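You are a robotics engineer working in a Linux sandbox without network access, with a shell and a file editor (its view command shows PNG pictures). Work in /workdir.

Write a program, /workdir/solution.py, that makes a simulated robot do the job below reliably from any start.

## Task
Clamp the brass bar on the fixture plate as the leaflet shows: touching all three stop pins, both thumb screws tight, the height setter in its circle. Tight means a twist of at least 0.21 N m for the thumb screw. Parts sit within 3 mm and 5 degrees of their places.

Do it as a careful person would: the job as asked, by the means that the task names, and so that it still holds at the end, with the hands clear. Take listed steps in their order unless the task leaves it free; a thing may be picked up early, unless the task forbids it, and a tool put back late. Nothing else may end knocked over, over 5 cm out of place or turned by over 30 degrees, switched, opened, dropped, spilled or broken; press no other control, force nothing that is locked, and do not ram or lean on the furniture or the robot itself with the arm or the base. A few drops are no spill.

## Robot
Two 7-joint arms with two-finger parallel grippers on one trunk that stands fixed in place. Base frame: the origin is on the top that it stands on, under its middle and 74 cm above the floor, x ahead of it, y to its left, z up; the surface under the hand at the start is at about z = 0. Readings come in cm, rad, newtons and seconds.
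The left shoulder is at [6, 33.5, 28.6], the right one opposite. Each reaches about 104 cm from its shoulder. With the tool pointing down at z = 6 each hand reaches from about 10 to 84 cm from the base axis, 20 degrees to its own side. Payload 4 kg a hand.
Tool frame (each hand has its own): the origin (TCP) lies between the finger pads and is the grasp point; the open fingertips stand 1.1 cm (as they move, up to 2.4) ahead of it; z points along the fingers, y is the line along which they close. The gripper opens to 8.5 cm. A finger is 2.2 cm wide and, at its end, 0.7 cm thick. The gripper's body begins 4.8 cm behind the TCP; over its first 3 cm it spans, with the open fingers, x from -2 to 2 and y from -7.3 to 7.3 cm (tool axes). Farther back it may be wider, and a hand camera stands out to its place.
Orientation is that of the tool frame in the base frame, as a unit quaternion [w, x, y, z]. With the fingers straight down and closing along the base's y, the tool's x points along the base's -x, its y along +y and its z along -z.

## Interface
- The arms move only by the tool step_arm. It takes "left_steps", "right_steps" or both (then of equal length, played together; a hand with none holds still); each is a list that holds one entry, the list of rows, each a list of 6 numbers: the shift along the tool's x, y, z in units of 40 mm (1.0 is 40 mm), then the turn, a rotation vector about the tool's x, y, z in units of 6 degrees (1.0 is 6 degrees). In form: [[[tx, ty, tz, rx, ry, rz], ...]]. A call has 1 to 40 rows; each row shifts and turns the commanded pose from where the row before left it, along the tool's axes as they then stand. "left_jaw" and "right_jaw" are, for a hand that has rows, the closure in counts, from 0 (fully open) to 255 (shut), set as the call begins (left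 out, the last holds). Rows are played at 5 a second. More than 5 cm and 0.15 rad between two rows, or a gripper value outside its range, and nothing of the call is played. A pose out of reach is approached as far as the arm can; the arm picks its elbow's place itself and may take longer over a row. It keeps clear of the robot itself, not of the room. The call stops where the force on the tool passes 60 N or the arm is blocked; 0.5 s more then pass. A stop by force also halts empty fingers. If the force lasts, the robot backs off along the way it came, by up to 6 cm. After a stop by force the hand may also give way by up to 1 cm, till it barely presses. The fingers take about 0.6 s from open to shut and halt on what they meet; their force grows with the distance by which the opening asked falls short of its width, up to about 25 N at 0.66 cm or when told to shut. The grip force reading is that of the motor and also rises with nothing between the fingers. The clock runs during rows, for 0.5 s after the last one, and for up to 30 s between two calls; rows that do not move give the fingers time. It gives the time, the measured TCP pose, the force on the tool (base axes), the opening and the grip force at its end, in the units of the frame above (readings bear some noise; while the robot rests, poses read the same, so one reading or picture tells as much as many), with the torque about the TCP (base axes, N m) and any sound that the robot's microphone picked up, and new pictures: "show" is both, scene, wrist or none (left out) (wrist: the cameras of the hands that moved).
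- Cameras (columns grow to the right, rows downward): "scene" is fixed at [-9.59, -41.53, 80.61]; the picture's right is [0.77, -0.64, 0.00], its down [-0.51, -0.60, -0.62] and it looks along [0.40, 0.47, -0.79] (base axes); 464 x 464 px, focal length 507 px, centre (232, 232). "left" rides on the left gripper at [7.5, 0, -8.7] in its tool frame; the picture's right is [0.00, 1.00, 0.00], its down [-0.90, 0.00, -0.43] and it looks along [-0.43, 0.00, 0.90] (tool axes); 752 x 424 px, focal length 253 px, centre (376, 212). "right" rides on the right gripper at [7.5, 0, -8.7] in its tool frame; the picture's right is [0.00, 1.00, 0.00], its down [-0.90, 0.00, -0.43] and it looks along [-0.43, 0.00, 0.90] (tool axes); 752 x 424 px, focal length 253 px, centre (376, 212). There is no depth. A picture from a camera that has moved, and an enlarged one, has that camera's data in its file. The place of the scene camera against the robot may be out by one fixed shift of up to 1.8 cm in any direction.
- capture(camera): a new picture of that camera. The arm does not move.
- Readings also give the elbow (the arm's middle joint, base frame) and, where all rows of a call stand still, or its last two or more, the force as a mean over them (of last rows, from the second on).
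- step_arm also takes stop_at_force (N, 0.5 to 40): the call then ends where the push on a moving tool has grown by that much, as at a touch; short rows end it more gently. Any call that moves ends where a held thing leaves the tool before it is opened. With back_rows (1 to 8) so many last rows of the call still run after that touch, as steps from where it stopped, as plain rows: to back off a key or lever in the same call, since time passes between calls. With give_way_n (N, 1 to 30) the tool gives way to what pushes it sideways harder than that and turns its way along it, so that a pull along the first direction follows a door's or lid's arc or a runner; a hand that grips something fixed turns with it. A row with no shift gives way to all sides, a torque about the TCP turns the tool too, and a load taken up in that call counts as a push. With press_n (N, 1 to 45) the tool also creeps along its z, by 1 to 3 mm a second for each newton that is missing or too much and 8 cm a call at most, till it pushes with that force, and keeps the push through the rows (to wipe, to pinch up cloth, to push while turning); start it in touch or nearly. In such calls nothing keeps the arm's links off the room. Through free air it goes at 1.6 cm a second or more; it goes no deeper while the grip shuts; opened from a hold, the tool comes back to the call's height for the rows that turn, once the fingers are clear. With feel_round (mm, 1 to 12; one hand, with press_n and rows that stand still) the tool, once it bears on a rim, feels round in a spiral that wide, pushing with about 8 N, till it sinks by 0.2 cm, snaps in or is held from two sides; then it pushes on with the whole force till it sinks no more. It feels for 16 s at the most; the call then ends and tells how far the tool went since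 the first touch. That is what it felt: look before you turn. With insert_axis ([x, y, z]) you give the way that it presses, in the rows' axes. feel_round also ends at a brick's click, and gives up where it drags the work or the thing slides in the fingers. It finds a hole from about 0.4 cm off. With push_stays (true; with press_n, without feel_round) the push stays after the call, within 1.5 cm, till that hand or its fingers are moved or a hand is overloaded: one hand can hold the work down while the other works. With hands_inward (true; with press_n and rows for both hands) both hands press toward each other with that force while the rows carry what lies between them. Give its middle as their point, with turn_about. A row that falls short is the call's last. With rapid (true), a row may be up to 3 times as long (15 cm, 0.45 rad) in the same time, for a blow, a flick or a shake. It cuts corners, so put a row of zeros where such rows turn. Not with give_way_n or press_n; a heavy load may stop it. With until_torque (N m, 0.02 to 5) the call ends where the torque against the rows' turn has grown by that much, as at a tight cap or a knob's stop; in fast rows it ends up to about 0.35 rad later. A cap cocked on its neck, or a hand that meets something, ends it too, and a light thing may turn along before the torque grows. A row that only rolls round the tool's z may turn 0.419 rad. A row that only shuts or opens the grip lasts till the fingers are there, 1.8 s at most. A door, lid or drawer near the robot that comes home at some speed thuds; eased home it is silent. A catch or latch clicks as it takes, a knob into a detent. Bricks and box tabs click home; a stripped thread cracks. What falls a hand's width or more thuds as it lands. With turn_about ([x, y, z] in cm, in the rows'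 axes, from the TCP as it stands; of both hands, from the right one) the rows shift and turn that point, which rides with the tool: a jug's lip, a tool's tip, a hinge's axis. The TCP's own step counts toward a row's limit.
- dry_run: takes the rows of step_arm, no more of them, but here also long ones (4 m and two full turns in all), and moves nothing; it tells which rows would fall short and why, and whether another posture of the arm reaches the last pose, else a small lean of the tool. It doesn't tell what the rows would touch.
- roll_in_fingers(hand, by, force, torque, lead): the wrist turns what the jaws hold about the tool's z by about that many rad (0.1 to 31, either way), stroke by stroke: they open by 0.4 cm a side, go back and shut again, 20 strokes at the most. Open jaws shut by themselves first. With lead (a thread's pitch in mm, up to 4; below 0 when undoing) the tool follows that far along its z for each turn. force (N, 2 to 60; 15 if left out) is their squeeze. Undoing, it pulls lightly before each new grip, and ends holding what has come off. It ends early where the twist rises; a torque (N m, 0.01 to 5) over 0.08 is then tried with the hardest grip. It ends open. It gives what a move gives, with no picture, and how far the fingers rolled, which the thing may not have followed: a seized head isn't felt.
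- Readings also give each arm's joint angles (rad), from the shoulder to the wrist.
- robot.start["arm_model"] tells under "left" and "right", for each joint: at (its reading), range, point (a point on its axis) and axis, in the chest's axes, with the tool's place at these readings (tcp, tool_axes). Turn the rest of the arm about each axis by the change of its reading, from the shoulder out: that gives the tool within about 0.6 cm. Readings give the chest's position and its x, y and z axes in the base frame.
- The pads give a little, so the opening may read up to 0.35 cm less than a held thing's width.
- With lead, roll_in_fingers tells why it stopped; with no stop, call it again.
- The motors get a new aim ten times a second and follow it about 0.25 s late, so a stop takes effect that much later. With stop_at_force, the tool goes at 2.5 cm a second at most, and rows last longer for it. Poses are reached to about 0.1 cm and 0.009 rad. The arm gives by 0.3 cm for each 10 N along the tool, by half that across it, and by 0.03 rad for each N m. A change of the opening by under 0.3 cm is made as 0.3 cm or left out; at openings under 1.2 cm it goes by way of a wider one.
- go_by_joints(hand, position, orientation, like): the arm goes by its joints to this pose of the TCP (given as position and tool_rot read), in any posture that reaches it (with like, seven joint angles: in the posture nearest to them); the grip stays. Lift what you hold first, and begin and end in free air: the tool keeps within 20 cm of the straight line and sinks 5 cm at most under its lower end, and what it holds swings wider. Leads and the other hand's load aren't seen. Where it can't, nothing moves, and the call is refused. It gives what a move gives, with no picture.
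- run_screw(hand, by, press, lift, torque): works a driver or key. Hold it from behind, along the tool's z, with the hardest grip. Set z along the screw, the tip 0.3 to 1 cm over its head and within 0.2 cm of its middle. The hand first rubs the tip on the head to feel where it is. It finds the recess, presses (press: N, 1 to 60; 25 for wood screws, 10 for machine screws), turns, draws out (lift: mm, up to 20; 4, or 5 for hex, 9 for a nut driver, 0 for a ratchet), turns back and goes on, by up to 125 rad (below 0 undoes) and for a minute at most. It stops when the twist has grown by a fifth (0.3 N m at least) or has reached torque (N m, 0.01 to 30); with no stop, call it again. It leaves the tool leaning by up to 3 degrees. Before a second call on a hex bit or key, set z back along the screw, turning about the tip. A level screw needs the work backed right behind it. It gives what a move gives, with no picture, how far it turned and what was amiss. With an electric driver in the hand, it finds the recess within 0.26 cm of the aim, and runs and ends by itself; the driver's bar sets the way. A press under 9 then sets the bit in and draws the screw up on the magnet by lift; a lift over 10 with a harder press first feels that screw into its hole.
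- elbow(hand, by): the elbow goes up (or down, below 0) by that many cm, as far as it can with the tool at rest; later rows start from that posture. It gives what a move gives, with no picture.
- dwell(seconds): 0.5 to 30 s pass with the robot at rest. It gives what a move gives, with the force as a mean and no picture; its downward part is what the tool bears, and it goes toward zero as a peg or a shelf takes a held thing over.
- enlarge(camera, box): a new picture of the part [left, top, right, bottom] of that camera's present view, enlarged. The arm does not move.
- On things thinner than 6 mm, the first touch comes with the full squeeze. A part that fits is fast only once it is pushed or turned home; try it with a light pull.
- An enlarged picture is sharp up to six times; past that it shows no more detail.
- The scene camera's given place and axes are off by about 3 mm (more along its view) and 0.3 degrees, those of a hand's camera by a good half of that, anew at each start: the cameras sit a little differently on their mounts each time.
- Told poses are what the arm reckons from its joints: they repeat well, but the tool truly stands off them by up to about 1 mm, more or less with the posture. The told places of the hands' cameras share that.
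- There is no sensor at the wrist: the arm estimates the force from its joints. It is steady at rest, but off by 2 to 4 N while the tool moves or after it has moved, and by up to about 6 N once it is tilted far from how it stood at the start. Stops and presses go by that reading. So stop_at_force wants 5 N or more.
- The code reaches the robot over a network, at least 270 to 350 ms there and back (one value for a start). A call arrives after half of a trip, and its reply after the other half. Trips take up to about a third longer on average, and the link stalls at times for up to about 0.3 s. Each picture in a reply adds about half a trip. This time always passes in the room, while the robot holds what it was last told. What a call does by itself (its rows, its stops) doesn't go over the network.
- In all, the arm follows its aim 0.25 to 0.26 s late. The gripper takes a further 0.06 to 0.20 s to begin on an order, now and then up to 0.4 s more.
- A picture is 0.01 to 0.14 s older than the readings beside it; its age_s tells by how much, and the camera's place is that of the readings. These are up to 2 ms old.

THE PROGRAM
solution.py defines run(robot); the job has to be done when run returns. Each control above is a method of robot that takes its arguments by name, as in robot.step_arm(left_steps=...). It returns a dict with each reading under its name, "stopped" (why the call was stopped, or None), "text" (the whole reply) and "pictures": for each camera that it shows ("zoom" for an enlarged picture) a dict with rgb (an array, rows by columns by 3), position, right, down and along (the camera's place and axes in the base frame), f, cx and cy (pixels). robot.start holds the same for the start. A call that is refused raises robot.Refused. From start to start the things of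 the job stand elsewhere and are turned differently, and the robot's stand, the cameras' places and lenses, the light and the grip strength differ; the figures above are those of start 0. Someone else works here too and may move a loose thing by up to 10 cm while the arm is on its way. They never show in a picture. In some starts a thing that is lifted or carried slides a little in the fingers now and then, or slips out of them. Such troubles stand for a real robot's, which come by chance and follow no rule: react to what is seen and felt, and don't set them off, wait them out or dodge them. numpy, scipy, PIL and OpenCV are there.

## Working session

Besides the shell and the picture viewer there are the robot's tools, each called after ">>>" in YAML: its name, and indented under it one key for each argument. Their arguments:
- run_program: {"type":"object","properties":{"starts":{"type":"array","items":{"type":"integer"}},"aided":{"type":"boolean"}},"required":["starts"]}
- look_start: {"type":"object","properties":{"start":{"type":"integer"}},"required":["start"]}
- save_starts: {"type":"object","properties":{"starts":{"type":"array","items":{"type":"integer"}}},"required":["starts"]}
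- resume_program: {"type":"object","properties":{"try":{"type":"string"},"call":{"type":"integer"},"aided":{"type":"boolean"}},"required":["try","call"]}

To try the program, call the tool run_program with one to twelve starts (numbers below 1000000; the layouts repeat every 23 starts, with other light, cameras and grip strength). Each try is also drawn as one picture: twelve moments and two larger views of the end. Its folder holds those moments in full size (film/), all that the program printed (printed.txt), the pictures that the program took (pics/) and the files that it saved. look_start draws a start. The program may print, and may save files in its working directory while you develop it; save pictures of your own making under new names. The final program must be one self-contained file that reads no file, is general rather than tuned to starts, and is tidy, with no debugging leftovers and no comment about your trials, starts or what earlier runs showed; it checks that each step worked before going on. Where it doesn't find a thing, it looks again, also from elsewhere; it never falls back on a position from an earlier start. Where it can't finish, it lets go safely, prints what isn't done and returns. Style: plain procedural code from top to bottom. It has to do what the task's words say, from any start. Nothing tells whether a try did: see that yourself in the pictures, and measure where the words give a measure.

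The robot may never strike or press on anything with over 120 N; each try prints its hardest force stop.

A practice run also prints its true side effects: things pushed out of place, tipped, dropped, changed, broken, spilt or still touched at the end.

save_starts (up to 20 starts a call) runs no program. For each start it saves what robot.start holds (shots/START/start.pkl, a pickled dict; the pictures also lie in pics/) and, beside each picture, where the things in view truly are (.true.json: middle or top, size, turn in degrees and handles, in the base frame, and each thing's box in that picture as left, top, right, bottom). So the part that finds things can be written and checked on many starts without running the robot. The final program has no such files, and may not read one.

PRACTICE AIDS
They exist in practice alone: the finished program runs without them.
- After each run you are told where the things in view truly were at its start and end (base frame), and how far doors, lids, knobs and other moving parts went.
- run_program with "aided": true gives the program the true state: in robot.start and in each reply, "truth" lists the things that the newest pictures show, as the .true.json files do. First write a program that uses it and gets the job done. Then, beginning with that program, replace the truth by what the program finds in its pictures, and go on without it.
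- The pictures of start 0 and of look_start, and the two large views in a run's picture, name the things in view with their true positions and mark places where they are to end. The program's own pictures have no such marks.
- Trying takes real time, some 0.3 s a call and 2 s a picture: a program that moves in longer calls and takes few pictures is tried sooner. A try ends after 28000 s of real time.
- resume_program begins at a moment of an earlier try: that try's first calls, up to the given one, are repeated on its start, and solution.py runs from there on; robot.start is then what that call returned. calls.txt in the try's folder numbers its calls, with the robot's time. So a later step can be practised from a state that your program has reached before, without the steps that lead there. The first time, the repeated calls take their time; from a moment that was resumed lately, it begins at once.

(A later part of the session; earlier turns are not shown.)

```bash
cd /workdir; ls; wc src/*.py; cat build.sh; cat src/00_head.py src/10_geom.py src/20_motion.py
```

```text
__pycache__
build.sh
exp1.py
exp_lib.py
pics
runs
shots
solution.py
src
start0
tools
view
   69   582  3552 src/00_head.py
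  245  1460 10192 src/10_geom.py
  133   787  6189 src/20_motion.py
  115   570  4919 src/30_see.py
  162  1168  8461 src/40_fit.py
  107   805  5834 src/50_survey.py
  264  1768 13369 src/55_parts.py
  260  1804 13306 src/60_plan.py
  364  1989 16642 src/70_handle.py
   64   346  2688 src/80_clamp.py
   27   155  1347 src/90_run.py
 1810 11434 86499 total
#!/bin/bash
# build.sh final | build.sh dev [extra.py]
cd /workdir
if [ "$1" = final ]; then cat src/*.py | grep -v '^ *note(' > solution.py; else cat src/*.py tools/dev.py $2 > solution.py; fi
python3 -m py_compile solution.py && wc -l solution.py
"""Clamp the brass bar on the fixture plate, following the leaflet.

Lengths are in cm, angles in rad. A pose is a 4 x 4 matrix in the base frame. A part's pose
lies in its middle, with z pointing up as the part is fitted and x along a bar or a strap.
"""
import itertools

import cv2
import numpy as np
from scipy import ndimage
from scipy.spatial.transform import Rotation

PI = np.pi
UP = np.array([0.0, 0.0, 1.0])

# The robot.
SIDE = {'left': 1, 'right': -1}
UPPER_ARM, FOREARM, WRIST_TO_TCP = 42.08, 31.43, 30.95
JOINT_HIGH = np.array([2.95, 2.1, 2.95, 2.5, 2.95, 1.95, 2.93])
JOINT_LOW = np.array([-2.95, -2.1, -2.95, 0.3, -2.95, -1.95, -2.93])
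FULLY_OPEN, EMPTY = 8.5, 0.3
CAMERA_IN_TOOL = np.array([7.5, 0.0, -8.7])

# Round parts as stacked sections (radius, from z, to z, colour); flat parts as half sizes.
ROUND = {
    'button': [(0.5, -1.1, 0.1, 'steel'), (0.8, 0.1, 1.1, 'red')],
    'pin': [(0.6, -1.8, 1.8, 'blue')],
    'post': [(0.5, -2.1, -0.9, 'steel'), (0.9, -0.9, 1.3, 'ochre'), (0.41, 1.3, 2.1, 'steel')],
    'screw': [(0.4, -3.05, 0.95, 'steel'), (0.8, 0.95, 1.75, 'steel'), (1.55, 1.75, 3.05, 'black')],
    'setter': [(1.5, -1.0, -0.4, 'green'), (1.3, -0.4, 1.0, 'steel')],
}
FLAT = {'bar': (5.0, 2.5, 0.6), 'strap': (4.3, 1.2, 0.6), 'plate': (6.5, 13.1, 1.0),
        'tray': (8.0, 7.8, 1.1), 'rack': (5.3, 2.25, 2.2)}
COLOUR = {'button': 'red', 'pin': 'blue', 'post': 'ochre', 'bar': 'yellow', 'strap': 'steel',
          'screw': 'black', 'setter': 'green', 'tray': 'wood', 'rack': 'wood'}
WANTED = {'button': 3, 'pin': 3, 'post': 2, 'bar': 1, 'strap': 2, 'screw': 2, 'setter': 1}
# How far from upright each round part can come to rest (degrees).
TILTS = {'button': (0, 90, 76, 180), 'pin': (0, 90), 'post': (0, 90, 180), 'screw': (90, 76, 180), 'setter': (0,)}
# The width that the fingers take, and where along an upright or a flat part their tips go.
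WIDTH = {'button': 1.6, 'pin': 1.2, 'post': 1.8, 'bar': 5.0, 'strap': 2.4, 'screw': 3.1, 'setter': 2.6}
HOLD_AT = {'button': (0.2,), 'pin': (0.8,), 'post': (0.0,), 'screw': (1.85,), 'setter': (-0.2,),
           'bar': (0.0, 1.0, -1.0, 2.0, -2.0), 'strap': (1.8, 0.6, 3.0, -1.0, -2.6)}
HOVER, PLAY = 6.5, 1.0
SINKS = {'button': 1.2, 'pin': 1.5, 'post': 1.2}
# The least score at which a part counts as seen.
SURE = {'button': 0.16, 'pin': 0.2, 'post': 0.12, 'bar': 0.18, 'strap': 0.27, 'screw': 0.09, 'setter': 0.08}
STRAP_HOLES = (3.1, -0.3)
# How far a fitted part may seem off its place, and the bar off a pin.
OFF_ALLOWED, GAP_ALLOWED = {'setter': 0.2, 'bar': 0.6}, 0.05
# The thumb screws: pitch (mm), how far they run down (cm), and the twists asked for (N m).
PITCH, THREAD_RUN, SNUG, TIGHT = 1.25, 0.55, 0.2, 0.27
CELL = 0.25

# The plate's marked holes (x, y from its middle, outer radius of the ring, colour).
PLATE_TOP = 2.0
RINGS = [(1.3, 3.2, 0.97, 'red'), (-1.3, 3.2, 0.97, 'red'), (0.0, -3.5, 0.97, 'red'),
         (3.125, 3.0, 1.065, 'blue'), (3.125, -3.0, 1.065, 'blue'), (-1.5, 5.625, 1.065, 'blue'),
         (0.0, 11.0, 0.97, 'yellow'), (0.0, -11.0, 0.97, 'yellow'),
         (0.0, 7.6, 0.87, 'steel'), (0.0, -7.6, 0.87, 'steel')]
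RING_OF = {'button': 'red', 'pin': 'blue', 'post': 'yellow', 'screw': 'steel'}

# Where each hand looks over the bench from: x, y to its own side, yaw and tilt in degrees.
STATIONS = [(32, 12, 180, 10), (20, 8, 195, 25), (34, 12, 270, 10), (36, 12, 0, 15), (36, 34, 0, 15),
            (32, 35, 90, 20), (32, 35, 150, 25)]

# What the program knows: the robot, its last readings, the bench and the parts.
S = {}


# ---------------------------------------------------------------- poses and solids

def turn(vector):
    return Rotation.from_rotvec(vector).as_matrix()


def frame(position=0, axes=np.eye(3)):
    pose = np.eye(4)
    pose[:3, :3] = axes
    pose[:3, 3] = position
    return pose


def shifted(pose, shift):
    pose = pose.copy()
    pose[..., :3, 3] += shift
    return pose


def carried(pose, points):
    """Points given in a pose's own axes, in the base frame."""
    return np.asarray(points, float) @ pose[:3, :3].T + pose[:3, 3]


def unit(vector):
    return vector / np.maximum(np.linalg.norm(vector, axis=-1, keepdims=True), 1e-9)


def heading(vector):
    return np.arctan2(vector[1], vector[0])


def angle_between(pose, other):
    return Rotation.from_matrix(pose[:3, :3].T @ other[:3, :3]).magnitude()


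def hand_axes(yaw, tilt=0.0):
    """Fingers down with the camera toward yaw; tilt swings the fingers toward the camera's side."""
    return turn(yaw * UP) @ turn([0, -tilt, 0]) @ np.diag([1.0, -1.0, -1.0])


def box(pose, half):
    return pose, np.array(half, float), False


def rod(start, end, radius):
    start, end = np.array(start, float), np.array(end, float)
    z = unit(end - start)
    x = unit(np.cross(z, [0.6, 0.8, 0.01]))
    half = np.array([radius, radius, np.linalg.norm(end - start) / 2])
    return frame((start + end) / 2, np.stack([x, np.cross(z, x), z], 1)), half, True


def part_solids(kind, pose):
    if kind in FLAT:
        return [box(pose, FLAT[kind])]
    return [(pose @ frame((low + high) / 2 * UP), np.array([r, r, (high - low) / 2]), True)
            for r, low, high, _ in ROUND[kind]]


def distance_to(solids, points, cap=12.0):
    """Signed distance from each point to the nearest solid, up to cap."""
    flat = points.reshape(-1, 3)
    nearest = np.full(len(flat), cap)
    middle, spread = (flat.max(0) + flat.min(0)) / 2, np.linalg.norm(np.ptp(flat, axis=0)) / 2
    for pose, half, is_round in nearby(solids, middle, spread + cap):
        local = np.abs((flat - pose[:3, 3]) @ pose[:3, :3])
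        near = np.flatnonzero((local[:, 0] < half[0] + cap) & (local[:, 1] < half[1] + cap))
        over = local[near] - half
        if is_round:
            over = np.stack([np.hypot(local[near, 0], local[near, 1]) - half[0], over[:, 2]], 1)
        gap = np.linalg.norm(np.maximum(over, 0), axis=1) + np.minimum(over.max(1), 0)
        nearest[near] = np.minimum(nearest[near], gap)
    return nearest.reshape(points.shape[:-1])


def nearby(solids, point, within=12.0):
    return [solid for solid in solids
            if np.linalg.norm(np.maximum(np.abs((point - solid[0][:3, 3]) @ solid[0][:3, :3]) - solid[1], 0)) < within]


def ray_depths(solids, eye, rays):
    """How far each ray from the eye runs before it meets a solid, in its own lengths."""
    nearest = np.full(len(rays), np.inf)
    for pose, half, is_round in solids:
        start, ray = (eye - pose[:3, 3]) @ pose[:3, :3], rays @ pose[:3, :3] + 1e-9
        ends = (half - 0.02 - start) / ray, (0.02 - half - start) / ray
        low, high = np.minimum(*ends).T, np.maximum(*ends).T
        enter, leave = np.maximum.reduce(low), np.minimum.reduce(high)
        if is_round:
            a, b = ray[:, 0] ** 2 + ray[:, 1] ** 2, ray[:, :2] @ start[:2]
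            root = np.sqrt(np.maximum(b * b - a * (start[:2] @ start[:2] - (half[0] - 0.02) ** 2), 0))
            enter, leave = np.maximum(enter, (-b - root) / a), np.minimum(leave, (-b + root) / a)
        nearest = np.where((leave > np.maximum(enter, 0)) & (enter < nearest), enter, nearest)
    return nearest


def hidden(solids, points, eye):
    """Which of the points a solid hides from the eye."""
    return ray_depths(solids, eye, points - eye) < 1


# ---------------------------------------------------------------- the arms

def shoulder(hand):
    return np.array([6.0, 33.0 * SIDE[hand], 28.59])


def other(hand):
    return 'left' if hand == 'right' else 'right'


def tool_pose(hand):
    w, x, y, z = S['now'][hand + '_tool_rot']
    return frame(S['now'][hand + '_position'], Rotation.from_quat([x, y, z, w]).as_matrix())


def joints(hand):
    return np.array(S['now'][hand + '_joint angles'], float)


def opening(hand):
    return float(S['now'][hand + '_opening'])


def tip_ahead(width):
    """How far the fingertips stand ahead of the TCP at this opening."""
    return np.sqrt(5.75 ** 2 - (width / 2 - 0.57) ** 2) - 3.3


def euler(order, *angles):
    return Rotation.from_euler(order, np.stack(angles, -1).reshape(-1, len(order))).as_matrix()


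def forward(hand, q):
    """Elbows, wrists and tool poses for rows of joint angles."""
    s, q = SIDE[hand], np.atleast_2d(q)
    upper = euler('ZY', -s * q[:, 0], q[:, 1])
    fore = upper @ euler('ZY', s * q[:, 2], q[:, 3])
    elbow = shoulder(hand) + UPPER_ARM * upper[:, :, 2]
    wrist = elbow + FOREARM * fore[:, :, 2]
    tool = np.tile(np.eye(4), (len(q), 1, 1))
    tool[:, :3, :3] = fore @ euler('ZYZ', s * q[:, 4], q[:, 5], s * q[:, 6]) * [-1, -1, 1]
    tool[:, :3, 3] = wrist + WRIST_TO_TCP * tool[:, :3, 2]
    return elbow, wrist, tool


def posture(hand, poses, like=None):
    """Joint angles, elbow up, for a stack of tool poses, and which of them the arm can take."""
    s = SIDE[hand]
    reach = poses[:, :3, 3] - WRIST_TO_TCP * poses[:, :3, 2] - shoulder(hand)
    cosine = ((reach ** 2).sum(1) - UPPER_ARM ** 2 - FOREARM ** 2) / (2 * UPPER_ARM * FOREARM)
    bend = np.arccos(np.clip(cosine, -1, 1))
    lean = (np.arctan2(np.hypot(reach[:, 0], reach[:, 1]), reach[:, 2])
            - np.arctan2(FOREARM * np.sin(bend), UPPER_ARM + FOREARM * np.cos(bend)))
    swing = np.arctan2(reach[:, 1], reach[:, 0])
    rest = euler('ZY', swing, lean + bend).transpose(0, 2, 1) @ poses[:, :3, :3] * [-1, -1, 1]
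    roll = s * np.arctan2(rest[:, 1, 2], rest[:, 0, 2])
    pitch = np.arccos(np.clip(rest[:, 2, 2], -1, 1))
    spin = s * np.arctan2(rest[:, 2, 1], -rest[:, 2, 0])
    flip = np.cos(roll - (0 if like is None else like[..., 4])) < 0
    roll, spin = [(angle + PI * flip + PI) % (2 * PI) - PI for angle in (roll, spin)]
    q = np.stack([-s * swing, lean, 0 * lean, bend, roll, np.where(flip, -pitch, pitch), spin], 1)
    return q, ((q > JOINT_LOW) & (q < JOINT_HIGH)).all(1) & (pitch > 0.15)


def hand_spheres(width):
    """The hand as spheres in the tool frame: points on the fingers, then the bulk with a margin."""
    tip = tip_ahead(width)
    outline = [(0, 0), (0.7, 0), (1.35, 0.7), (1.35, 1.5), (1.35, 2.5), (1.35, 3.6), (0, 1), (0, 2.2)]
    spheres = []
    for s in (-1, 1):
        spheres += [(x, s * (width / 2 + out), tip - back, 0.0)
                    for out, back in outline for x in (-1.1, -0.55, 0, 0.55, 1.1)]
        spheres += [(0, s * (width / 2 + 1.2), tip - 5.0, 2.0), (0, s * (width / 2 + 1.8), tip - 7.0, 2.4),
                    (0, s * (4.7 + 0.1 * width), -7.5, 2.5), (0, s * 1.5, -7.0, 2.6),
                    (5.5, s * 2.5, -15.5, 4.2)]
    spheres += [(0, 0, -11.5, 4.8), (-3.8, 0, -10.2, 2.7), (-3.8, 0, -12.5, 2.7), (8.3, 0, -10.2, 3.5)]
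    spheres += [(0, 0, z, 5.8) for z in (-16, -21, -26, -31)]
    return np.array(spheres)


def hand_solids(pose, width):
    """The fingers and their links as boxes, for what they hide from the camera."""
    tip = tip_ahead(width)
    solids = [box(pose @ frame([0, 0, -7.0]), (2.3, 7.0, 2.0))]
    for s in (-1, 1):
        solids += [box(pose @ frame([0, s * (width / 2 + 0.8), tip - 1.85]), (1.25, 0.7, 2.0)),
                   box(pose @ frame([0, s * (width / 2 + 1.3), tip - 4.6]), (1.7, 1.3, 1.1)),
                   box(pose @ frame([0, s * (width / 4 + 2.4), tip - 6.6]), (2.1, 2.4, 1.5))]
    return solids


def arm_solids(hand, q=None):
    elbow, wrist, tool = [item[0] for item in forward(hand, joints(hand) if q is None else q)]
    return [rod(shoulder(hand), elbow + 5 * unit(elbow - shoulder(hand)), 6.0), rod(elbow, wrist, 6.0),
            box(tool @ frame([2.5, 0, -16.5]), (8.5, 7.5, 19.5))]


def robot_solids():
    """The columns that carry the arms and the camera mast between them."""
    return ([rod([6, 33 * s, 0], [6, 33 * s, 33], 4.9) for s in (-1, 1)]
            + [rod([0, 0, 0], [0, 0, 8.6], 5.2), rod([-1, 0, 0], [-1, 0, 110], 2.6),
               box(frame([-4, 0, 9.65]), (11.3, 2.9, 1.05))])


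def bench_solids(skip=()):
    """Everything on the bench, the table top aside."""
    solids = robot_solids() + [solid for group in S['fixed'].values() for solid in group]
    for part in S['parts']:
        if part is not S['held'] and not any(part is item for item in skip):
            solids += part_solids(part['kind'], part['pose'])
    return solids


def clearance(hand, q, width, solids, load=None, floor=0.0):
    """The least gap, for each row of joint angles, between arm, hand and load and the room."""
    elbow, wrist, tool = forward(hand, q)
    spheres = hand_spheres(width)
    if load is not None:
        spheres = np.vstack([spheres, load])
    points = spheres[:, :3] @ tool[:, :3, :3].transpose(0, 2, 1) + tool[:, None, :3, 3]
    links = [shoulder(hand) + f * (elbow - shoulder(hand)) for f in (0.45, 0.65, 0.85, 1.0)]
    links += [elbow + f * (wrist - elbow) for f in (0.25, 0.5, 0.75)]
    points = np.concatenate([points, np.stack(links, 1)], 1)
    radii = np.concatenate([spheres[:, 3], np.full(len(links), 7.0)])
    fine = radii == 0
    to_floor = (points[..., 2] - radii - floor - 0.1) * np.where(fine, 15, 1)
    return np.minimum.reduce([distance_to(solids, points[:, fine], 3.0).min(1), to_floor.min(1),
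                              (distance_to(solids, points[:, ~fine], 10.0) - radii[~fine]).min(1)])


def load_spheres(kind, grip):
    """A part in the fingers as spheres in the tool frame."""
    spheres = []
    for pose, half, is_round in part_solids(kind, grip):
        corners = [(0, 0, z) for z in (-1, 1)] if is_round else [(x, y, 0) for x in (-1, 0, 1) for y in (-1, 1)]
        spheres += [(*point, half[0] if is_round else half[2]) for point in carried(pose, corners * half)]
    return np.array(spheres)


def held_spheres():
    return None if S['held'] is None else load_spheres(S['held']['kind'], S['grip'])


# ---------------------------------------------------------------- moving

def command(name, **arguments):
    """Give the robot an order and keep its readings; tells whether it took the order."""
    try:
        S['now'] = getattr(S['robot'], name)(**arguments)
    except S['robot'].Refused:
        return False
    return True


def set_jaw(hand, width):
    """Open the fingers to this width; 0 shuts them with their full force."""
    counts = 255 if width == 0 else int(np.clip((8.51 - width) / 0.0335, 0, 255))
    command('step_arm', **{hand + '_steps': [[[0.0] * 6]], hand + '_jaw': counts})


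def slide(hand, goal, step=2.0, **options):
    """Move the tool straight to a pose; tells whether it got there."""
    start = tool_pose(hand)
    shift = goal[:3, 3] - start[:3, 3]
    rotation = Rotation.from_matrix(start[:3, :3].T @ goal[:3, :3]).as_rotvec()
    count = int(np.clip(np.ceil(max(np.linalg.norm(shift) / step, np.linalg.norm(rotation) / 0.08)), 1, 40))
    rows = [[*map(float, shift @ start[:3, :3] @ turn(rotation * i / count) / count / 4.0),
             *map(float, np.degrees(rotation) / count / 6.0)] for i in range(count)]
    command('step_arm', **{hand + '_steps': [rows]}, **options)
    return not S['now']['stopped'] and np.linalg.norm(tool_pose(hand)[:3, 3] - goal[:3, 3]) < 0.4


def rest_pose(hand):
    if hand == 'left':
        return frame([30, 50, 36], hand_axes(0))
    return frame([33, np.clip(S['bench'][0][1] + 9, -52, -39), 38], hand_axes(0))


def posture_at(hand, pose):
    return posture(hand, pose[None])[0][0]


def way_points(hand, start, goal, detours):
    """Postures that a swing may pass: raised ones, some over the open bench, and scattered ones."""
    between = np.array([start + f * (goal - start) for f in (0, 0.33, 0.5, 0.67, 1)])
    nodes = [posture_at(hand, rest_pose(hand))]
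    for lift in (8, 18):
        q, possible = posture(hand, shifted(forward(hand, between)[2], lift * UP), between)
        nodes += list(q[possible])
    for x, y in ((32, 14), (36, 34)):
        home = posture_at(hand, frame([x, y * SIDE[hand], 27], hand_axes(0)))
        nodes += [np.append(home[:6], spin) for spin in between[::2, 6]]
    if detours:
        q = np.linspace(start, goal, 400) + np.random.default_rng(0).normal(0, 0.3, (400, 7)) * [1, 1, 0, 1, 1, 1, 1]
        tools = forward(hand, q)[2]
        q = q[((q > JOINT_LOW) & (q < JOINT_HIGH)).all(1) & (np.abs(q[:, 5]) > 0.2)
              & (np.abs(tools[:, 2, 3] - 24) < 16) & (tools[:, 2, 2] < -0.3)]
        nodes += list(q[::len(q) // detours + 1])
    return nodes


def route(hand, start, goal, width, solids, load, detours=0):
    """Postures that lead from one posture to another by clear, direct swings, or None."""
    nodes = [start, goal] + way_points(hand, start, goal, detours)
    gaps = np.minimum(clearance(hand, np.array(nodes), width, solids, load), 1.5)

    def is_clear(a, b):
        q = np.linspace(nodes[a], nodes[b], int(np.abs(nodes[b] - nodes[a]).max() / 0.05) + 8)
        needed = min([1.5] + [gaps[i] - 0.15 for i in (a, b) if i < 2])
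        return clearance(hand, q, width, solids, load).min() >= needed

    queue, reached = [(0.0, [0])], set()
    while queue:
        queue.sort(reverse=True)
        cost, path = queue.pop()
        if path[-1] in reached or (len(path) > 1 and not is_clear(*path[-2:])):
            continue
        if path[-1] == 1:
            return [nodes[i] for i in path[1:]]
        reached.add(path[-1])
        queue += [(cost + 1.2 + np.abs(node - nodes[path[-1]]).max(), path + [i])
                  for i, node in enumerate(nodes) if i not in reached and (i == 1 or gaps[i] == 1.5)]
    return None if detours else route(hand, start, goal, width, solids, load, 45)


def hop(hand, node, halvings=4):
    """Swing straight to a posture, in halves if the swing is wide or refused; tells whether it got there."""
    poses = forward(hand, np.linspace(joints(hand), node, 15))[2]
    track = poses[:, :3, 3]
    astray = np.linalg.norm(track - np.linspace(track[0], track[-1], 15), axis=1).max()
    if astray < 16 and track[:, 2].min() > track[[0, -1], 2].min() - 2.5:
        x, y, z, w = map(float, Rotation.from_matrix(poses[-1, :3, :3]).as_quat())
        if command('go_by_joints', hand=hand, position=[*map(float, track[-1])],
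                   orientation=[w, x, y, z], like=[*map(float, node)]):
            return not S['now']['stopped'] and np.abs(joints(hand) - node).max() < 0.35
    return halvings > 0 and hop(hand, (joints(hand) + node) / 2, halvings - 1) and hop(hand, node, halvings - 1)


def back_off(hand, solids):
    """Draw the tool a little way back, in the direction that leaves it the most room."""
    tool = tool_pose(hand)
    inward = unit(np.array([35, 10 * SIDE[hand], 35]) - tool[:3, 3])
    poses = np.array([shifted(tool, 6 * way) for way in (UP, -tool[:3, 2], inward, unit(inward + UP))])
    q, possible = posture(hand, poses, joints(hand))
    gaps = np.where(possible, clearance(hand, q, opening(hand), solids, held_spheres()), -np.inf)
    note('back off', hand, gaps)
    if gaps.max() > 0:
        slide(hand, poses[gaps.argmax()], 1.0, stop_at_force=15)


def swing_to(hand, goal):
    """Bring the tool to a pose in free air, by the joints; tells whether it got there."""
    q, possible = posture(hand, goal[None])
    solids = bench_solids() + arm_solids(other(hand))
    for _ in range(3 * possible[0]):
        if np.abs(joints(hand) - q[0]).max() < 0.02:
            return True
        path = route(hand, joints(hand), q[0], opening(hand), solids, held_spheres())
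        if path is None:
            note('no route', hand, joints(hand), q[0])
            back_off(hand, solids)
        elif all(hop(hand, node) for node in path):
            return np.linalg.norm(tool_pose(hand)[:3, 3] - goal[:3, 3]) < 0.5
        elif S['now']['stopped']:
            return False
    return False


def go_to(hand, goal):
    """Swing one hand to a pose once the other one is out of the way."""
    idle = other(hand)
    if np.linalg.norm(tool_pose(idle)[:3, 3] - rest_pose(idle)[:3, 3]) > 2:
        swing_to(idle, rest_pose(idle))
    return swing_to(hand, goal)
```

```bash
cd /workdir; cat src/30_see.py src/40_fit.py src/50_survey.py
```

```text
# ---------------------------------------------------------------- pictures

def nominal_mount():
    """The hand camera in the tool frame: x to the picture's right, y down it, z along the view."""
    return frame(CAMERA_IN_TOOL, np.array([[0, -0.9026, -0.4305], [1, 0, 0], [0, -0.4305, 0.9026]]))


def camera(view):
    return view['tool'] @ S['mount'][view['hand']]


def as_view(hand, picture):
    tool = tool_pose(hand)
    return {'hand': hand, 'tool': tool, 'rgb': np.ascontiguousarray(picture['rgb'], np.uint8),
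            'f': float(picture['f']), 'centre': np.array([picture['cx'], picture['cy']], float),
            'screens': hand_solids(tool, opening(hand)) + arm_solids(other(hand))}


def wide_view(hand):
    return as_view(hand, S['robot'].capture(camera=hand)['pictures'][hand])


def close_view(hand, points, margin):
    """An enlarged picture that takes in these points and a margin (cm) round them."""
    lens = as_view(hand, S['robot'].start['pictures'][hand])
    whole = np.array(lens['rgb'].shape[1::-1])
    spots = pixels(lens, np.vstack([np.array(points) + margin * side * camera(lens)[:3, axis]
                                    for side in (-1, 1) for axis in (0, 1)]))
    size = np.clip(np.ptp(spots, axis=0) / whole, 0.2, 1).max() * whole
    corner = np.clip((spots.min(0) + spots.max(0) - size) / 2, 0, whole - size)
    reply = S['robot'].enlarge(camera=hand, box=[int(v) for v in (*corner, *(corner + size))])
    return as_view(hand, reply['pictures']['zoom'])


def pixels(view, points):
    pose = camera(view)
    local = (points - pose[:3, 3]) @ pose[:3, :3]
    return view['centre'] + view['f'] * local[..., :2] / np.maximum(local[..., 2:], 0.01)


def in_picture(view, spots, border=2):
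    return ((spots > border) & (spots < np.array(view['rgb'].shape[1::-1]) - border)).all(-1)


def shades(view, spots):
    """Log colours at a grid of picture spots, the bench top being neutral."""
    spots = np.clip(spots - 0.5, -5, 5000).astype(np.float32)
    colours = cv2.remap(view['rgb'], spots, None, cv2.INTER_LINEAR, borderMode=cv2.BORDER_REPLICATE)
    return np.log(colours + np.float32(6)) - S['white'][view['hand']]


def balance_white(hand, views):
    """The commonest colour in a hand's pictures is that of the bench top."""
    colours = np.concatenate([view['rgb'][:230:4, 150:600:4].reshape(-1, 3)
                              for view in views if view['hand'] == hand])
    colours = np.log(colours + 6.0)
    tints = colours - colours[:, 1:2]
    common = np.median(tints, 0)
    for _ in range(3):
        alike = np.abs(tints - common).max(1) < 0.06
        common = np.median(tints[alike], 0)
    S['white'][hand] = (common + np.median(colours[alike, 1])).astype(np.float32)


def ramp(value, low, high):
    return np.clip((value - low) / (high - low), 0, 1)


def likeness(colour, shade):
    """From 0 to 1, how much log colours look like the named colour."""
    warm, cold = shade[..., 0] - shade[..., 1], shade[..., 2] - shade[..., 1]
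    if colour == 'red':
        return ramp(warm + np.minimum(cold, 0), 0.17, 0.55)
    if colour == 'blue':
        return ramp(cold - warm, 0.25, 0.65)
    if colour == 'yellow':
        return ramp(-cold - warm, 0.17, 0.34) * ramp(warm, -0.05, 0.05)
    if colour == 'ochre':
        return ramp(-cold - warm, 0.35, 0.6) * ramp(warm, -0.05, 0.05)
    if colour == 'green':
        return ramp(-warm, 0.06, 0.25) * ramp(-cold, 0.0, 0.12)
    if colour == 'wood':
        return ramp(warm, 0.1, 0.18) * ramp(-cold, 0.15, 0.25) * ramp(-cold - warm, 0.3, 0.2)
    neutral = ramp(np.maximum(np.abs(warm), np.abs(cold)), 0.3, 0.15)
    return neutral * ramp(shade[..., 1], -0.35, -0.75) if colour == 'black' else neutral


def map_grid(low, high, cell):
    return np.stack(np.meshgrid(*[np.arange(a, b, cell) for a, b in zip(low, high)], indexing='ij'), -1)


def tall_solids():
    return robot_solids() + S['fixed'].get('leaflet', []) + S['fixed'].get('walls', [])


def overhead(views, grid, height, feature):
    """Lay each picture on a level plane and average a feature of it over the pictures."""
    points = np.dstack([grid, np.full(grid.shape[:2], height)])
    coarse = points[::3, ::3]
    total, count = 0, np.zeros(grid.shape[:2], np.float32)
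    for view in views:
        spots = pixels(view, points)
        seen = in_picture(view, spots[::3, ::3], 4)
        if not seen.any():
            continue
        eye = camera(view)[:3, 3]
        below = eye + (coarse[seen] - eye) * eye[2] / max(eye[2] - height, 0.1)
        seen[seen] = ~hidden(view['screens'] + tall_solids(), below, eye)
        seen = ndimage.binary_erosion(seen, border_value=1).repeat(3, 0).repeat(3, 1)
        seen = seen[:grid.shape[0], :grid.shape[1]]
        total = total + np.atleast_3d(feature(shades(view, spots))) * seen[..., None]
        count += seen
    return total / np.maximum(count, 1)[..., None], count


# ---------------------------------------------------------------- fitting shapes to edges

def circle(centre, radius, colour, angles=None):
    """Edge samples round a level circle: points, tangents, a point on the inner side, colours."""
    if angles is None:
        angles = np.arange(0, 2 * PI, PI / 14)
    out = np.stack([np.cos(angles), np.sin(angles), 0 * angles], 1)
    return centre + radius * out, np.cross(UP, out), centre + 0 * out, [colour] * len(out)


def line(start, end, inner, colour, spacing):
    count = max(2, int(np.linalg.norm(end - start) / spacing))
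    points = start + np.outer((np.arange(count) + 0.5) / count, end - start)
    return points, unit(end - start) + 0 * points, inner + 0 * points, [colour] * count


def outline(kind, eye):
    """The edges of a shape that face an eye, all in the shape's own axes."""
    pieces = []
    if kind == 'plate':
        pieces = [circle(np.array([x, y, FLAT[kind][2]]), r, colour) for x, y, r, colour in RINGS]
    elif kind in FLAT:
        half = np.array(FLAT[kind]) - (0.04 if kind == 'strap' else 0)
        for axis in range(3):
            for a, b in ((-1, -1), (-1, 1), (1, -1), (1, 1)):
                middle = np.roll([0, a, b], axis) * half
                along = np.roll([1, 0, 0], axis) * half
                if (np.sign(middle) * (eye - middle) > 0).any() and middle[2] >= 0:
                    pieces.append(line(middle - along, middle + along, 0.6 * middle, COLOUR[kind], 0.25))
        if kind == 'strap':
            pieces += [circle(np.array([x, 0, half[2] - 0.08]), 0.46, 'steel') for x in STRAP_HOLES]
    else:
        aside = np.hypot(eye[0], eye[1])
        for r, low, high, colour in ROUND[kind]:
            inner = (low + high) / 2 * UP
            spread = np.arccos(min(r / max(aside, 1e-6), 1))
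            for angle in heading(eye) + np.array([-spread, spread]):
                rim = r * np.array([np.cos(angle), np.sin(angle), 0])
                if aside > 2 * r:
                    pieces.append(line(rim + low * UP, rim + high * UP, inner, colour, 0.13))
            angles = np.arange(-PI, PI, 0.15 / r)
            for z, faces_eye in ((low, eye[2] < low), (high, eye[2] > high)):
                kept = angles[faces_eye | (np.abs(angles) < spread)]
                points, tangents, _, colours = circle(z * UP, r - 0.03, colour, kept + heading(eye))
                pieces.append((points, tangents, inner + 0 * points, colours))
    return [np.concatenate(column) for column in zip(*pieces)]


def visible_edges(kind, pose, view, screens):
    """The edge samples of a shape that a picture can show, in the shape's own axes."""
    eye = camera(view)[:3, 3]
    edges = outline(kind, (eye - pose[:3, 3]) @ pose[:3, :3])
    points = carried(pose, edges[0])
    shown = in_picture(view, pixels(view, points), 4)
    own = [] if kind in FLAT else part_solids(kind, pose)
    shown &= ~hidden(nearby(screens, pose[:3, 3]) + own + view['screens'], points + 0.05 * unit(eye - points), eye)
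    return [column[shown] for column in edges]


def edge_misses(edges, pose, view, reach):
    """Look across each edge sample for the picture's edge, up to reach (cm) either way.

    Gives the samples' places, the direction across each, the miss along it (cm), how strong
    the edge found is, and how strong an edge lies on the sample itself.
    """
    lens = camera(view)
    points, inner = carried(pose, edges[0]), carried(pose, edges[2])
    spots = pixels(view, points)
    along = unit(pixels(view, points + 0.01 * edges[1] @ pose[:3, :3].T) - spots)
    normal = along[:, ::-1] * [1, -1]
    normal *= np.where((normal * (spots - pixels(view, inner))).sum(1) < 0, -1, 1)[:, None]
    scale = view['f'] / np.maximum((points - lens[:3, 3]) @ lens[:3, 2], 1)
    step = np.maximum(reach * scale / 10, 0.4)
    gap = int(np.clip(np.round(max(1.3, 0.035 * scale.mean()) / step.mean()), 1, 5))
    offsets = np.arange(-10 - gap, 11 + gap)
    profile = shades(view, spots[:, None] + (step[:, None] * offsets)[..., None] * normal[:, None])
    alike = np.zeros(profile.shape[:2])
    for colour in set(edges[3]):
        alike[edges[3] == colour] = likeness(colour, profile[edges[3] == colour])
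    change = np.linalg.norm(profile[:, 2 * gap:] - profile[:, :-2 * gap], axis=2)
    strength = change / (change + 0.35) * (0.15 + 0.85 * alike[:, :-2 * gap]) * (1 - 0.4 * alike[:, 2 * gap:])
    favoured = strength * np.exp(-(np.arange(-10, 11) / 11) ** 2)
    rows, best = np.arange(len(points)), favoured.argmax(1)
    window = np.clip(best[:, None] + np.arange(-gap - 1, gap + 2), 0, 20)
    peak = change[rows[:, None], window] ** 3 + 1e-9
    miss = ((peak * window).sum(1) / peak.sum(1) - 10) * step / scale
    slant = (normal * (spots - view['centre'])).sum(1) / view['f']
    across = np.column_stack([normal, -slant]) @ lens[:3, :3].T
    return points, across, miss, strength[rows, best], strength[:, 9:12].max(1)


def edge_weights(miss, strength, reach):
    noise = 0.012 + 0.15 * reach
    weights = strength / (1 + (miss / (0.02 + 0.4 * reach)) ** 2) ** 2
    return weights * min(1.0, 60 / len(miss)) / noise ** 2


def motion_rows(points, across, centre, axes):
    """How the edges move with a shift along, and a turn about, each of the axes at a centre."""
    return np.hstack([across @ axes, np.cross(points - centre, across) @ axes])


def nudged(pose, change, centre, axes):
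    rotation = turn(axes @ change[3:])
    return frame(centre + axes @ change[:3] + rotation @ (pose[:3, 3] - centre), rotation @ pose[:3, :3])


def fit(kind, pose, views, doubt, reaches, screens=(), axes=np.eye(3), pivot=None):
    """Move a shape onto the pictures' edges; gives the pose and how well it then agrees (0 to 1).

    doubt is how far the first pose may be off: shifts along the axes, then turns about them.
    """
    pivot = pose[:3, 3] if pivot is None else pivot
    stiffness = np.diag(1 / np.square(doubt))
    moved = np.zeros(6)
    for reach in reaches:
        if reach == reaches[0] or reach == reaches[len(reaches) // 2]:
            seen = [(view, visible_edges(kind, pose, view, screens)) for view in views]
            seen = [(view, edges) for view, edges in seen if len(edges[0]) >= 12]
        if not seen:
            return pose, 0.0
        matrix, pull, agreement = stiffness.copy(), -stiffness @ moved, []
        for view, edges in seen:
            points, across, miss, strength, here = edge_misses(edges, pose, view, reach)
            rows = motion_rows(points, across, pivot + axes @ moved[:3], axes)
            weights = edge_weights(miss, strength, reach)
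            matrix += rows.T @ (rows * weights[:, None])
            pull += rows.T @ (weights * miss)
            agreement.append(here)
        change = np.linalg.solve(matrix, pull)
        pose = nudged(pose, change, pivot + axes @ moved[:3], axes)
        moved += change
    return pose, float(np.concatenate(agreement).mean())


def calibrate(views):
    """Fit the plate, and each camera's place on its hand, to the rings in many pictures."""
    doubt = np.array([1, 1, 1e-3, 1e-4, 1e-4, 0.1] + 2 * [0.15, 0.15, 0.15, 0.003, 0.003, 0.003])
    moved = np.zeros(18)
    seen = [(view, visible_edges('plate', S['plate'], view, tall_solids())) for view in views]
    for reach in (0.4, 0.3, 0.2, 0.15, 0.1, 0.1):
        matrix = np.diag(doubt ** -2)
        pull = -matrix @ moved
        for view, edges in seen:
            if len(edges[0]) < 60:
                continue
            points, across, miss, strength, _ = edge_misses(edges, S['plate'], view, reach)
            lens, first = camera(view), 6 if view['hand'] == 'left' else 12
            rows = np.zeros((len(miss), 18))
            rows[:, :6] = motion_rows(points, across, S['plate'][:3, 3], np.eye(3))
            rows[:, first:first + 6] = -motion_rows(points, across, lens[:3, 3], lens[:3, :3])
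            weights = edge_weights(miss, strength, reach) * 0.1 * min(view['f'] / 500, 1) ** 2
            matrix += rows.T @ (rows * weights[:, None])
            pull += rows.T @ (weights * miss)
        change = np.linalg.solve(matrix, pull)
        moved += change
        S['plate'] = nudged(S['plate'], change[:6], S['plate'][:3, 3], np.eye(3))
        for hand, part in (('left', change[6:12]), ('right', change[12:])):
            S['mount'][hand] = S['mount'][hand] @ frame(part[:3], turn(part[3:]))
    S['fixed']['plate'] = part_solids('plate', S['plate'])


# ---------------------------------------------------------------- finding things

def match(layers, template, yaws):
    """Slide and turn a template of points (x, y, layer) over maps; best score and yaw by cell."""
    best, best_yaw = -np.inf, 0.0
    for yaw in yaws:
        maps = layers(yaw)
        steps = np.round(np.array(template)[:, :2] @ turn(yaw * UP)[:2, :2].T / CELL).astype(int)
        pad = np.abs(steps).max()
        rows, columns = maps[0].shape
        maps = [np.pad(layer.astype(np.float32), pad) for layer in maps]
        total = sum(maps[point[2]][pad + i:pad + i + rows, pad + j:pad + j + columns]
                    for (i, j), point in zip(steps, template)) / len(template)
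        best_yaw = np.where(total > best, yaw, best_yaw)
        best = np.maximum(best, total)
    return best, best_yaw


def peaks(score, apart, least, most):
    """Cells of the highest scores that lie apart."""
    score, found = score.copy(), []
    reach = int(apart / CELL)
    while len(found) < most and score.max() > least:
        i, j = np.unravel_index(score.argmax(), score.shape)
        found.append((i, j))
        score[max(i - reach, 0):i + reach + 1, max(j - reach, 0):j + reach + 1] = -np.inf
    return found


def rim_points(half, inset, layer, end_layer=None):
    x, y = half[0] - inset, half[1] - inset
    sides = [(u, s * y, layer) for u in np.linspace(-x, x, int(2 * x) + 2)[1:-1] for s in (-1, 1)]
    return sides + [(s * x, v, layer if end_layer is None else end_layer)
                    for v in np.linspace(-y, y, int(2 * y) + 3)[1:-1] for s in (-1, 1)]


def find_block(kind, layer, grid, middle):
    """The pose of the rectangle of this kind that a map of its colour shows best, and its score."""
    template = rim_points(FLAT[kind], 0.5, 0) + rim_points(FLAT[kind], -0.5, 1)
    score, yaw = match(lambda _: [layer, 1 - layer], template, np.radians(np.arange(-90, 90, 6)))
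    cell = np.unravel_index(score.argmax(), score.shape)
    return frame([*grid[cell], middle], turn(yaw[cell] * UP)), score[cell]


def measure_room(views):
    """Find the walls, the bench's rear edge and the leaflet: all are warmer in tint than the top."""
    grid = map_grid((-20, -90), (85, 70), CELL)
    S['fixed'] = {}
    tint, count = overhead(views, grid, 0, lambda shade: shade[..., 0] - shade[..., 2])
    tint, xs, ys = np.where(count > 0, tint[..., 0], 1.0), grid[:, 0, 0], grid[0, :, 1]
    off_x = np.percentile(tint[:, (ys > -50) & (ys < 50)], 15, axis=1) > 0.05
    off_y = np.percentile(tint[(xs > 12) & (xs < 58)], 25, axis=0) > 0.05
    warm = ramp(tint, 0.03, 0.09)
    front, rear = xs[off_x & (xs > 50)].min(initial=85), xs[off_x & (xs < 0)].max(initial=-20)
    right = ys[off_y & (ys < -45)].max(initial=-90)
    template = [(x, y, int(x < 0)) for y in np.arange(-20.5, 21, 1.0) for x in (-0.6, 0.6)]
    template += [(x, s * y, int(y > 21)) for s in (-1, 1) for x in (0.4, 0.8, 1.2, 1.6) for y in (20.4, 22.2)]
    score, yaw = match(lambda _: [warm, 1 - warm], template, np.radians(np.arange(-20, 20.5, 1)))
    score[(xs < 30) | (xs > front - 10)] = 0
    score[:, ys > 40] = 0
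    cell = np.unravel_index(score.argmax(), score.shape)
    foot = frame([*grid[cell], 0], turn(yaw[cell] * UP))
    S['fixed'] = {
        'walls': [box(frame([front + 49.5, 0, 0]), (50, 300, 300)), box(frame([0, right - 49.5, 0]), (300, 50, 300))],
        'leaflet': [box(foot @ frame([0, 0, 0], turn([0, 0.46, 0])) @ frame([6.8, 0, 15]), (7, 21.5, 15.5)),
                    box(foot @ frame([9.7, 0, 0]), (10, 21.5, 1))]}
    S['bench'] = np.array([rear + 0.5, right + 1]), np.array([front - 1, 70])


def find_fixtures(views):
    """Find the plate by its rings, then the wooden tray and rack; tells whether the plate was seen."""
    grid = map_grid(*S['bench'], CELL)
    colours = ['red', 'blue', 'yellow', 'wood', 'black']
    maps = overhead(views, grid, PLATE_TOP, lambda shade: np.dstack([likeness(c, shade) for c in colours]))[0]
    layers = [ndimage.gaussian_filter(maps[..., i], 0.4 / CELL) * 2 for i in range(3)] + [maps[..., 4]]
    template = [(x, y, colours.index(colour)) for x, y, _, colour in RINGS if colour in colours]
    template += [(x, y, 3) for x in (-4, 4) for y in (-9, 9)]
    score, yaw = match(lambda _: layers, template, np.radians(np.arange(-180, 180, 4)))
    cell = np.unravel_index(score.argmax(), score.shape)
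    plate = frame([*grid[cell], PLATE_TOP / 2], turn(yaw[cell] * UP))
    S['plate'], agreement = fit('plate', plate, nearest_views(views, plate[:3, 3], 6),
                                (1, 1, 0.02, 1e-4, 1e-4, 0.1), (0.6, 0.4, 0.3, 0.2, 0.15))
    if agreement < 0.2:
        return False
    calibrate(views)
    S['bench'][1][1] = min(70, S['plate'][1, 3] + 54)
    S['fixed']['next place'] = [box(frame([50, S['bench'][1][1] + 50, 0]), (100, 50, 27))]
    wood = maps[..., 3]
    for kind in ('tray', 'rack'):
        if kind == 'rack':
            wood = overhead(views, grid, 2 * FLAT[kind][2], lambda shade: likeness('wood', shade))[0][..., 0]
            wood[distance_to(S['fixed'].get('tray', []), np.dstack([grid, 0 * wood])) < 4] = 0
        pose, score = find_block(kind, wood, grid, FLAT[kind][2])
        if score > 0.65:
            pose = fit(kind, pose, nearest_views(views, pose[:3, 3], 4), (1, 1, 0.01, 1e-4, 1e-4, 0.1),
                       (0.7, 0.5, 0.3, 0.2))[0]
            S['fixed'][kind] = part_solids(kind, pose)
    return True


def nearest_views(views, point, most):
    """The pictures that show a point largest."""
    showing = [view for view in views if in_picture(view, pixels(view, point), 12)
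               and not hidden(view['screens'] + tall_solids(), point[None], camera(view)[:3, 3])[0]]
    return sorted(showing, key=lambda view: np.linalg.norm(camera(view)[:3, 3] - point) / view['f'])[:most]
```

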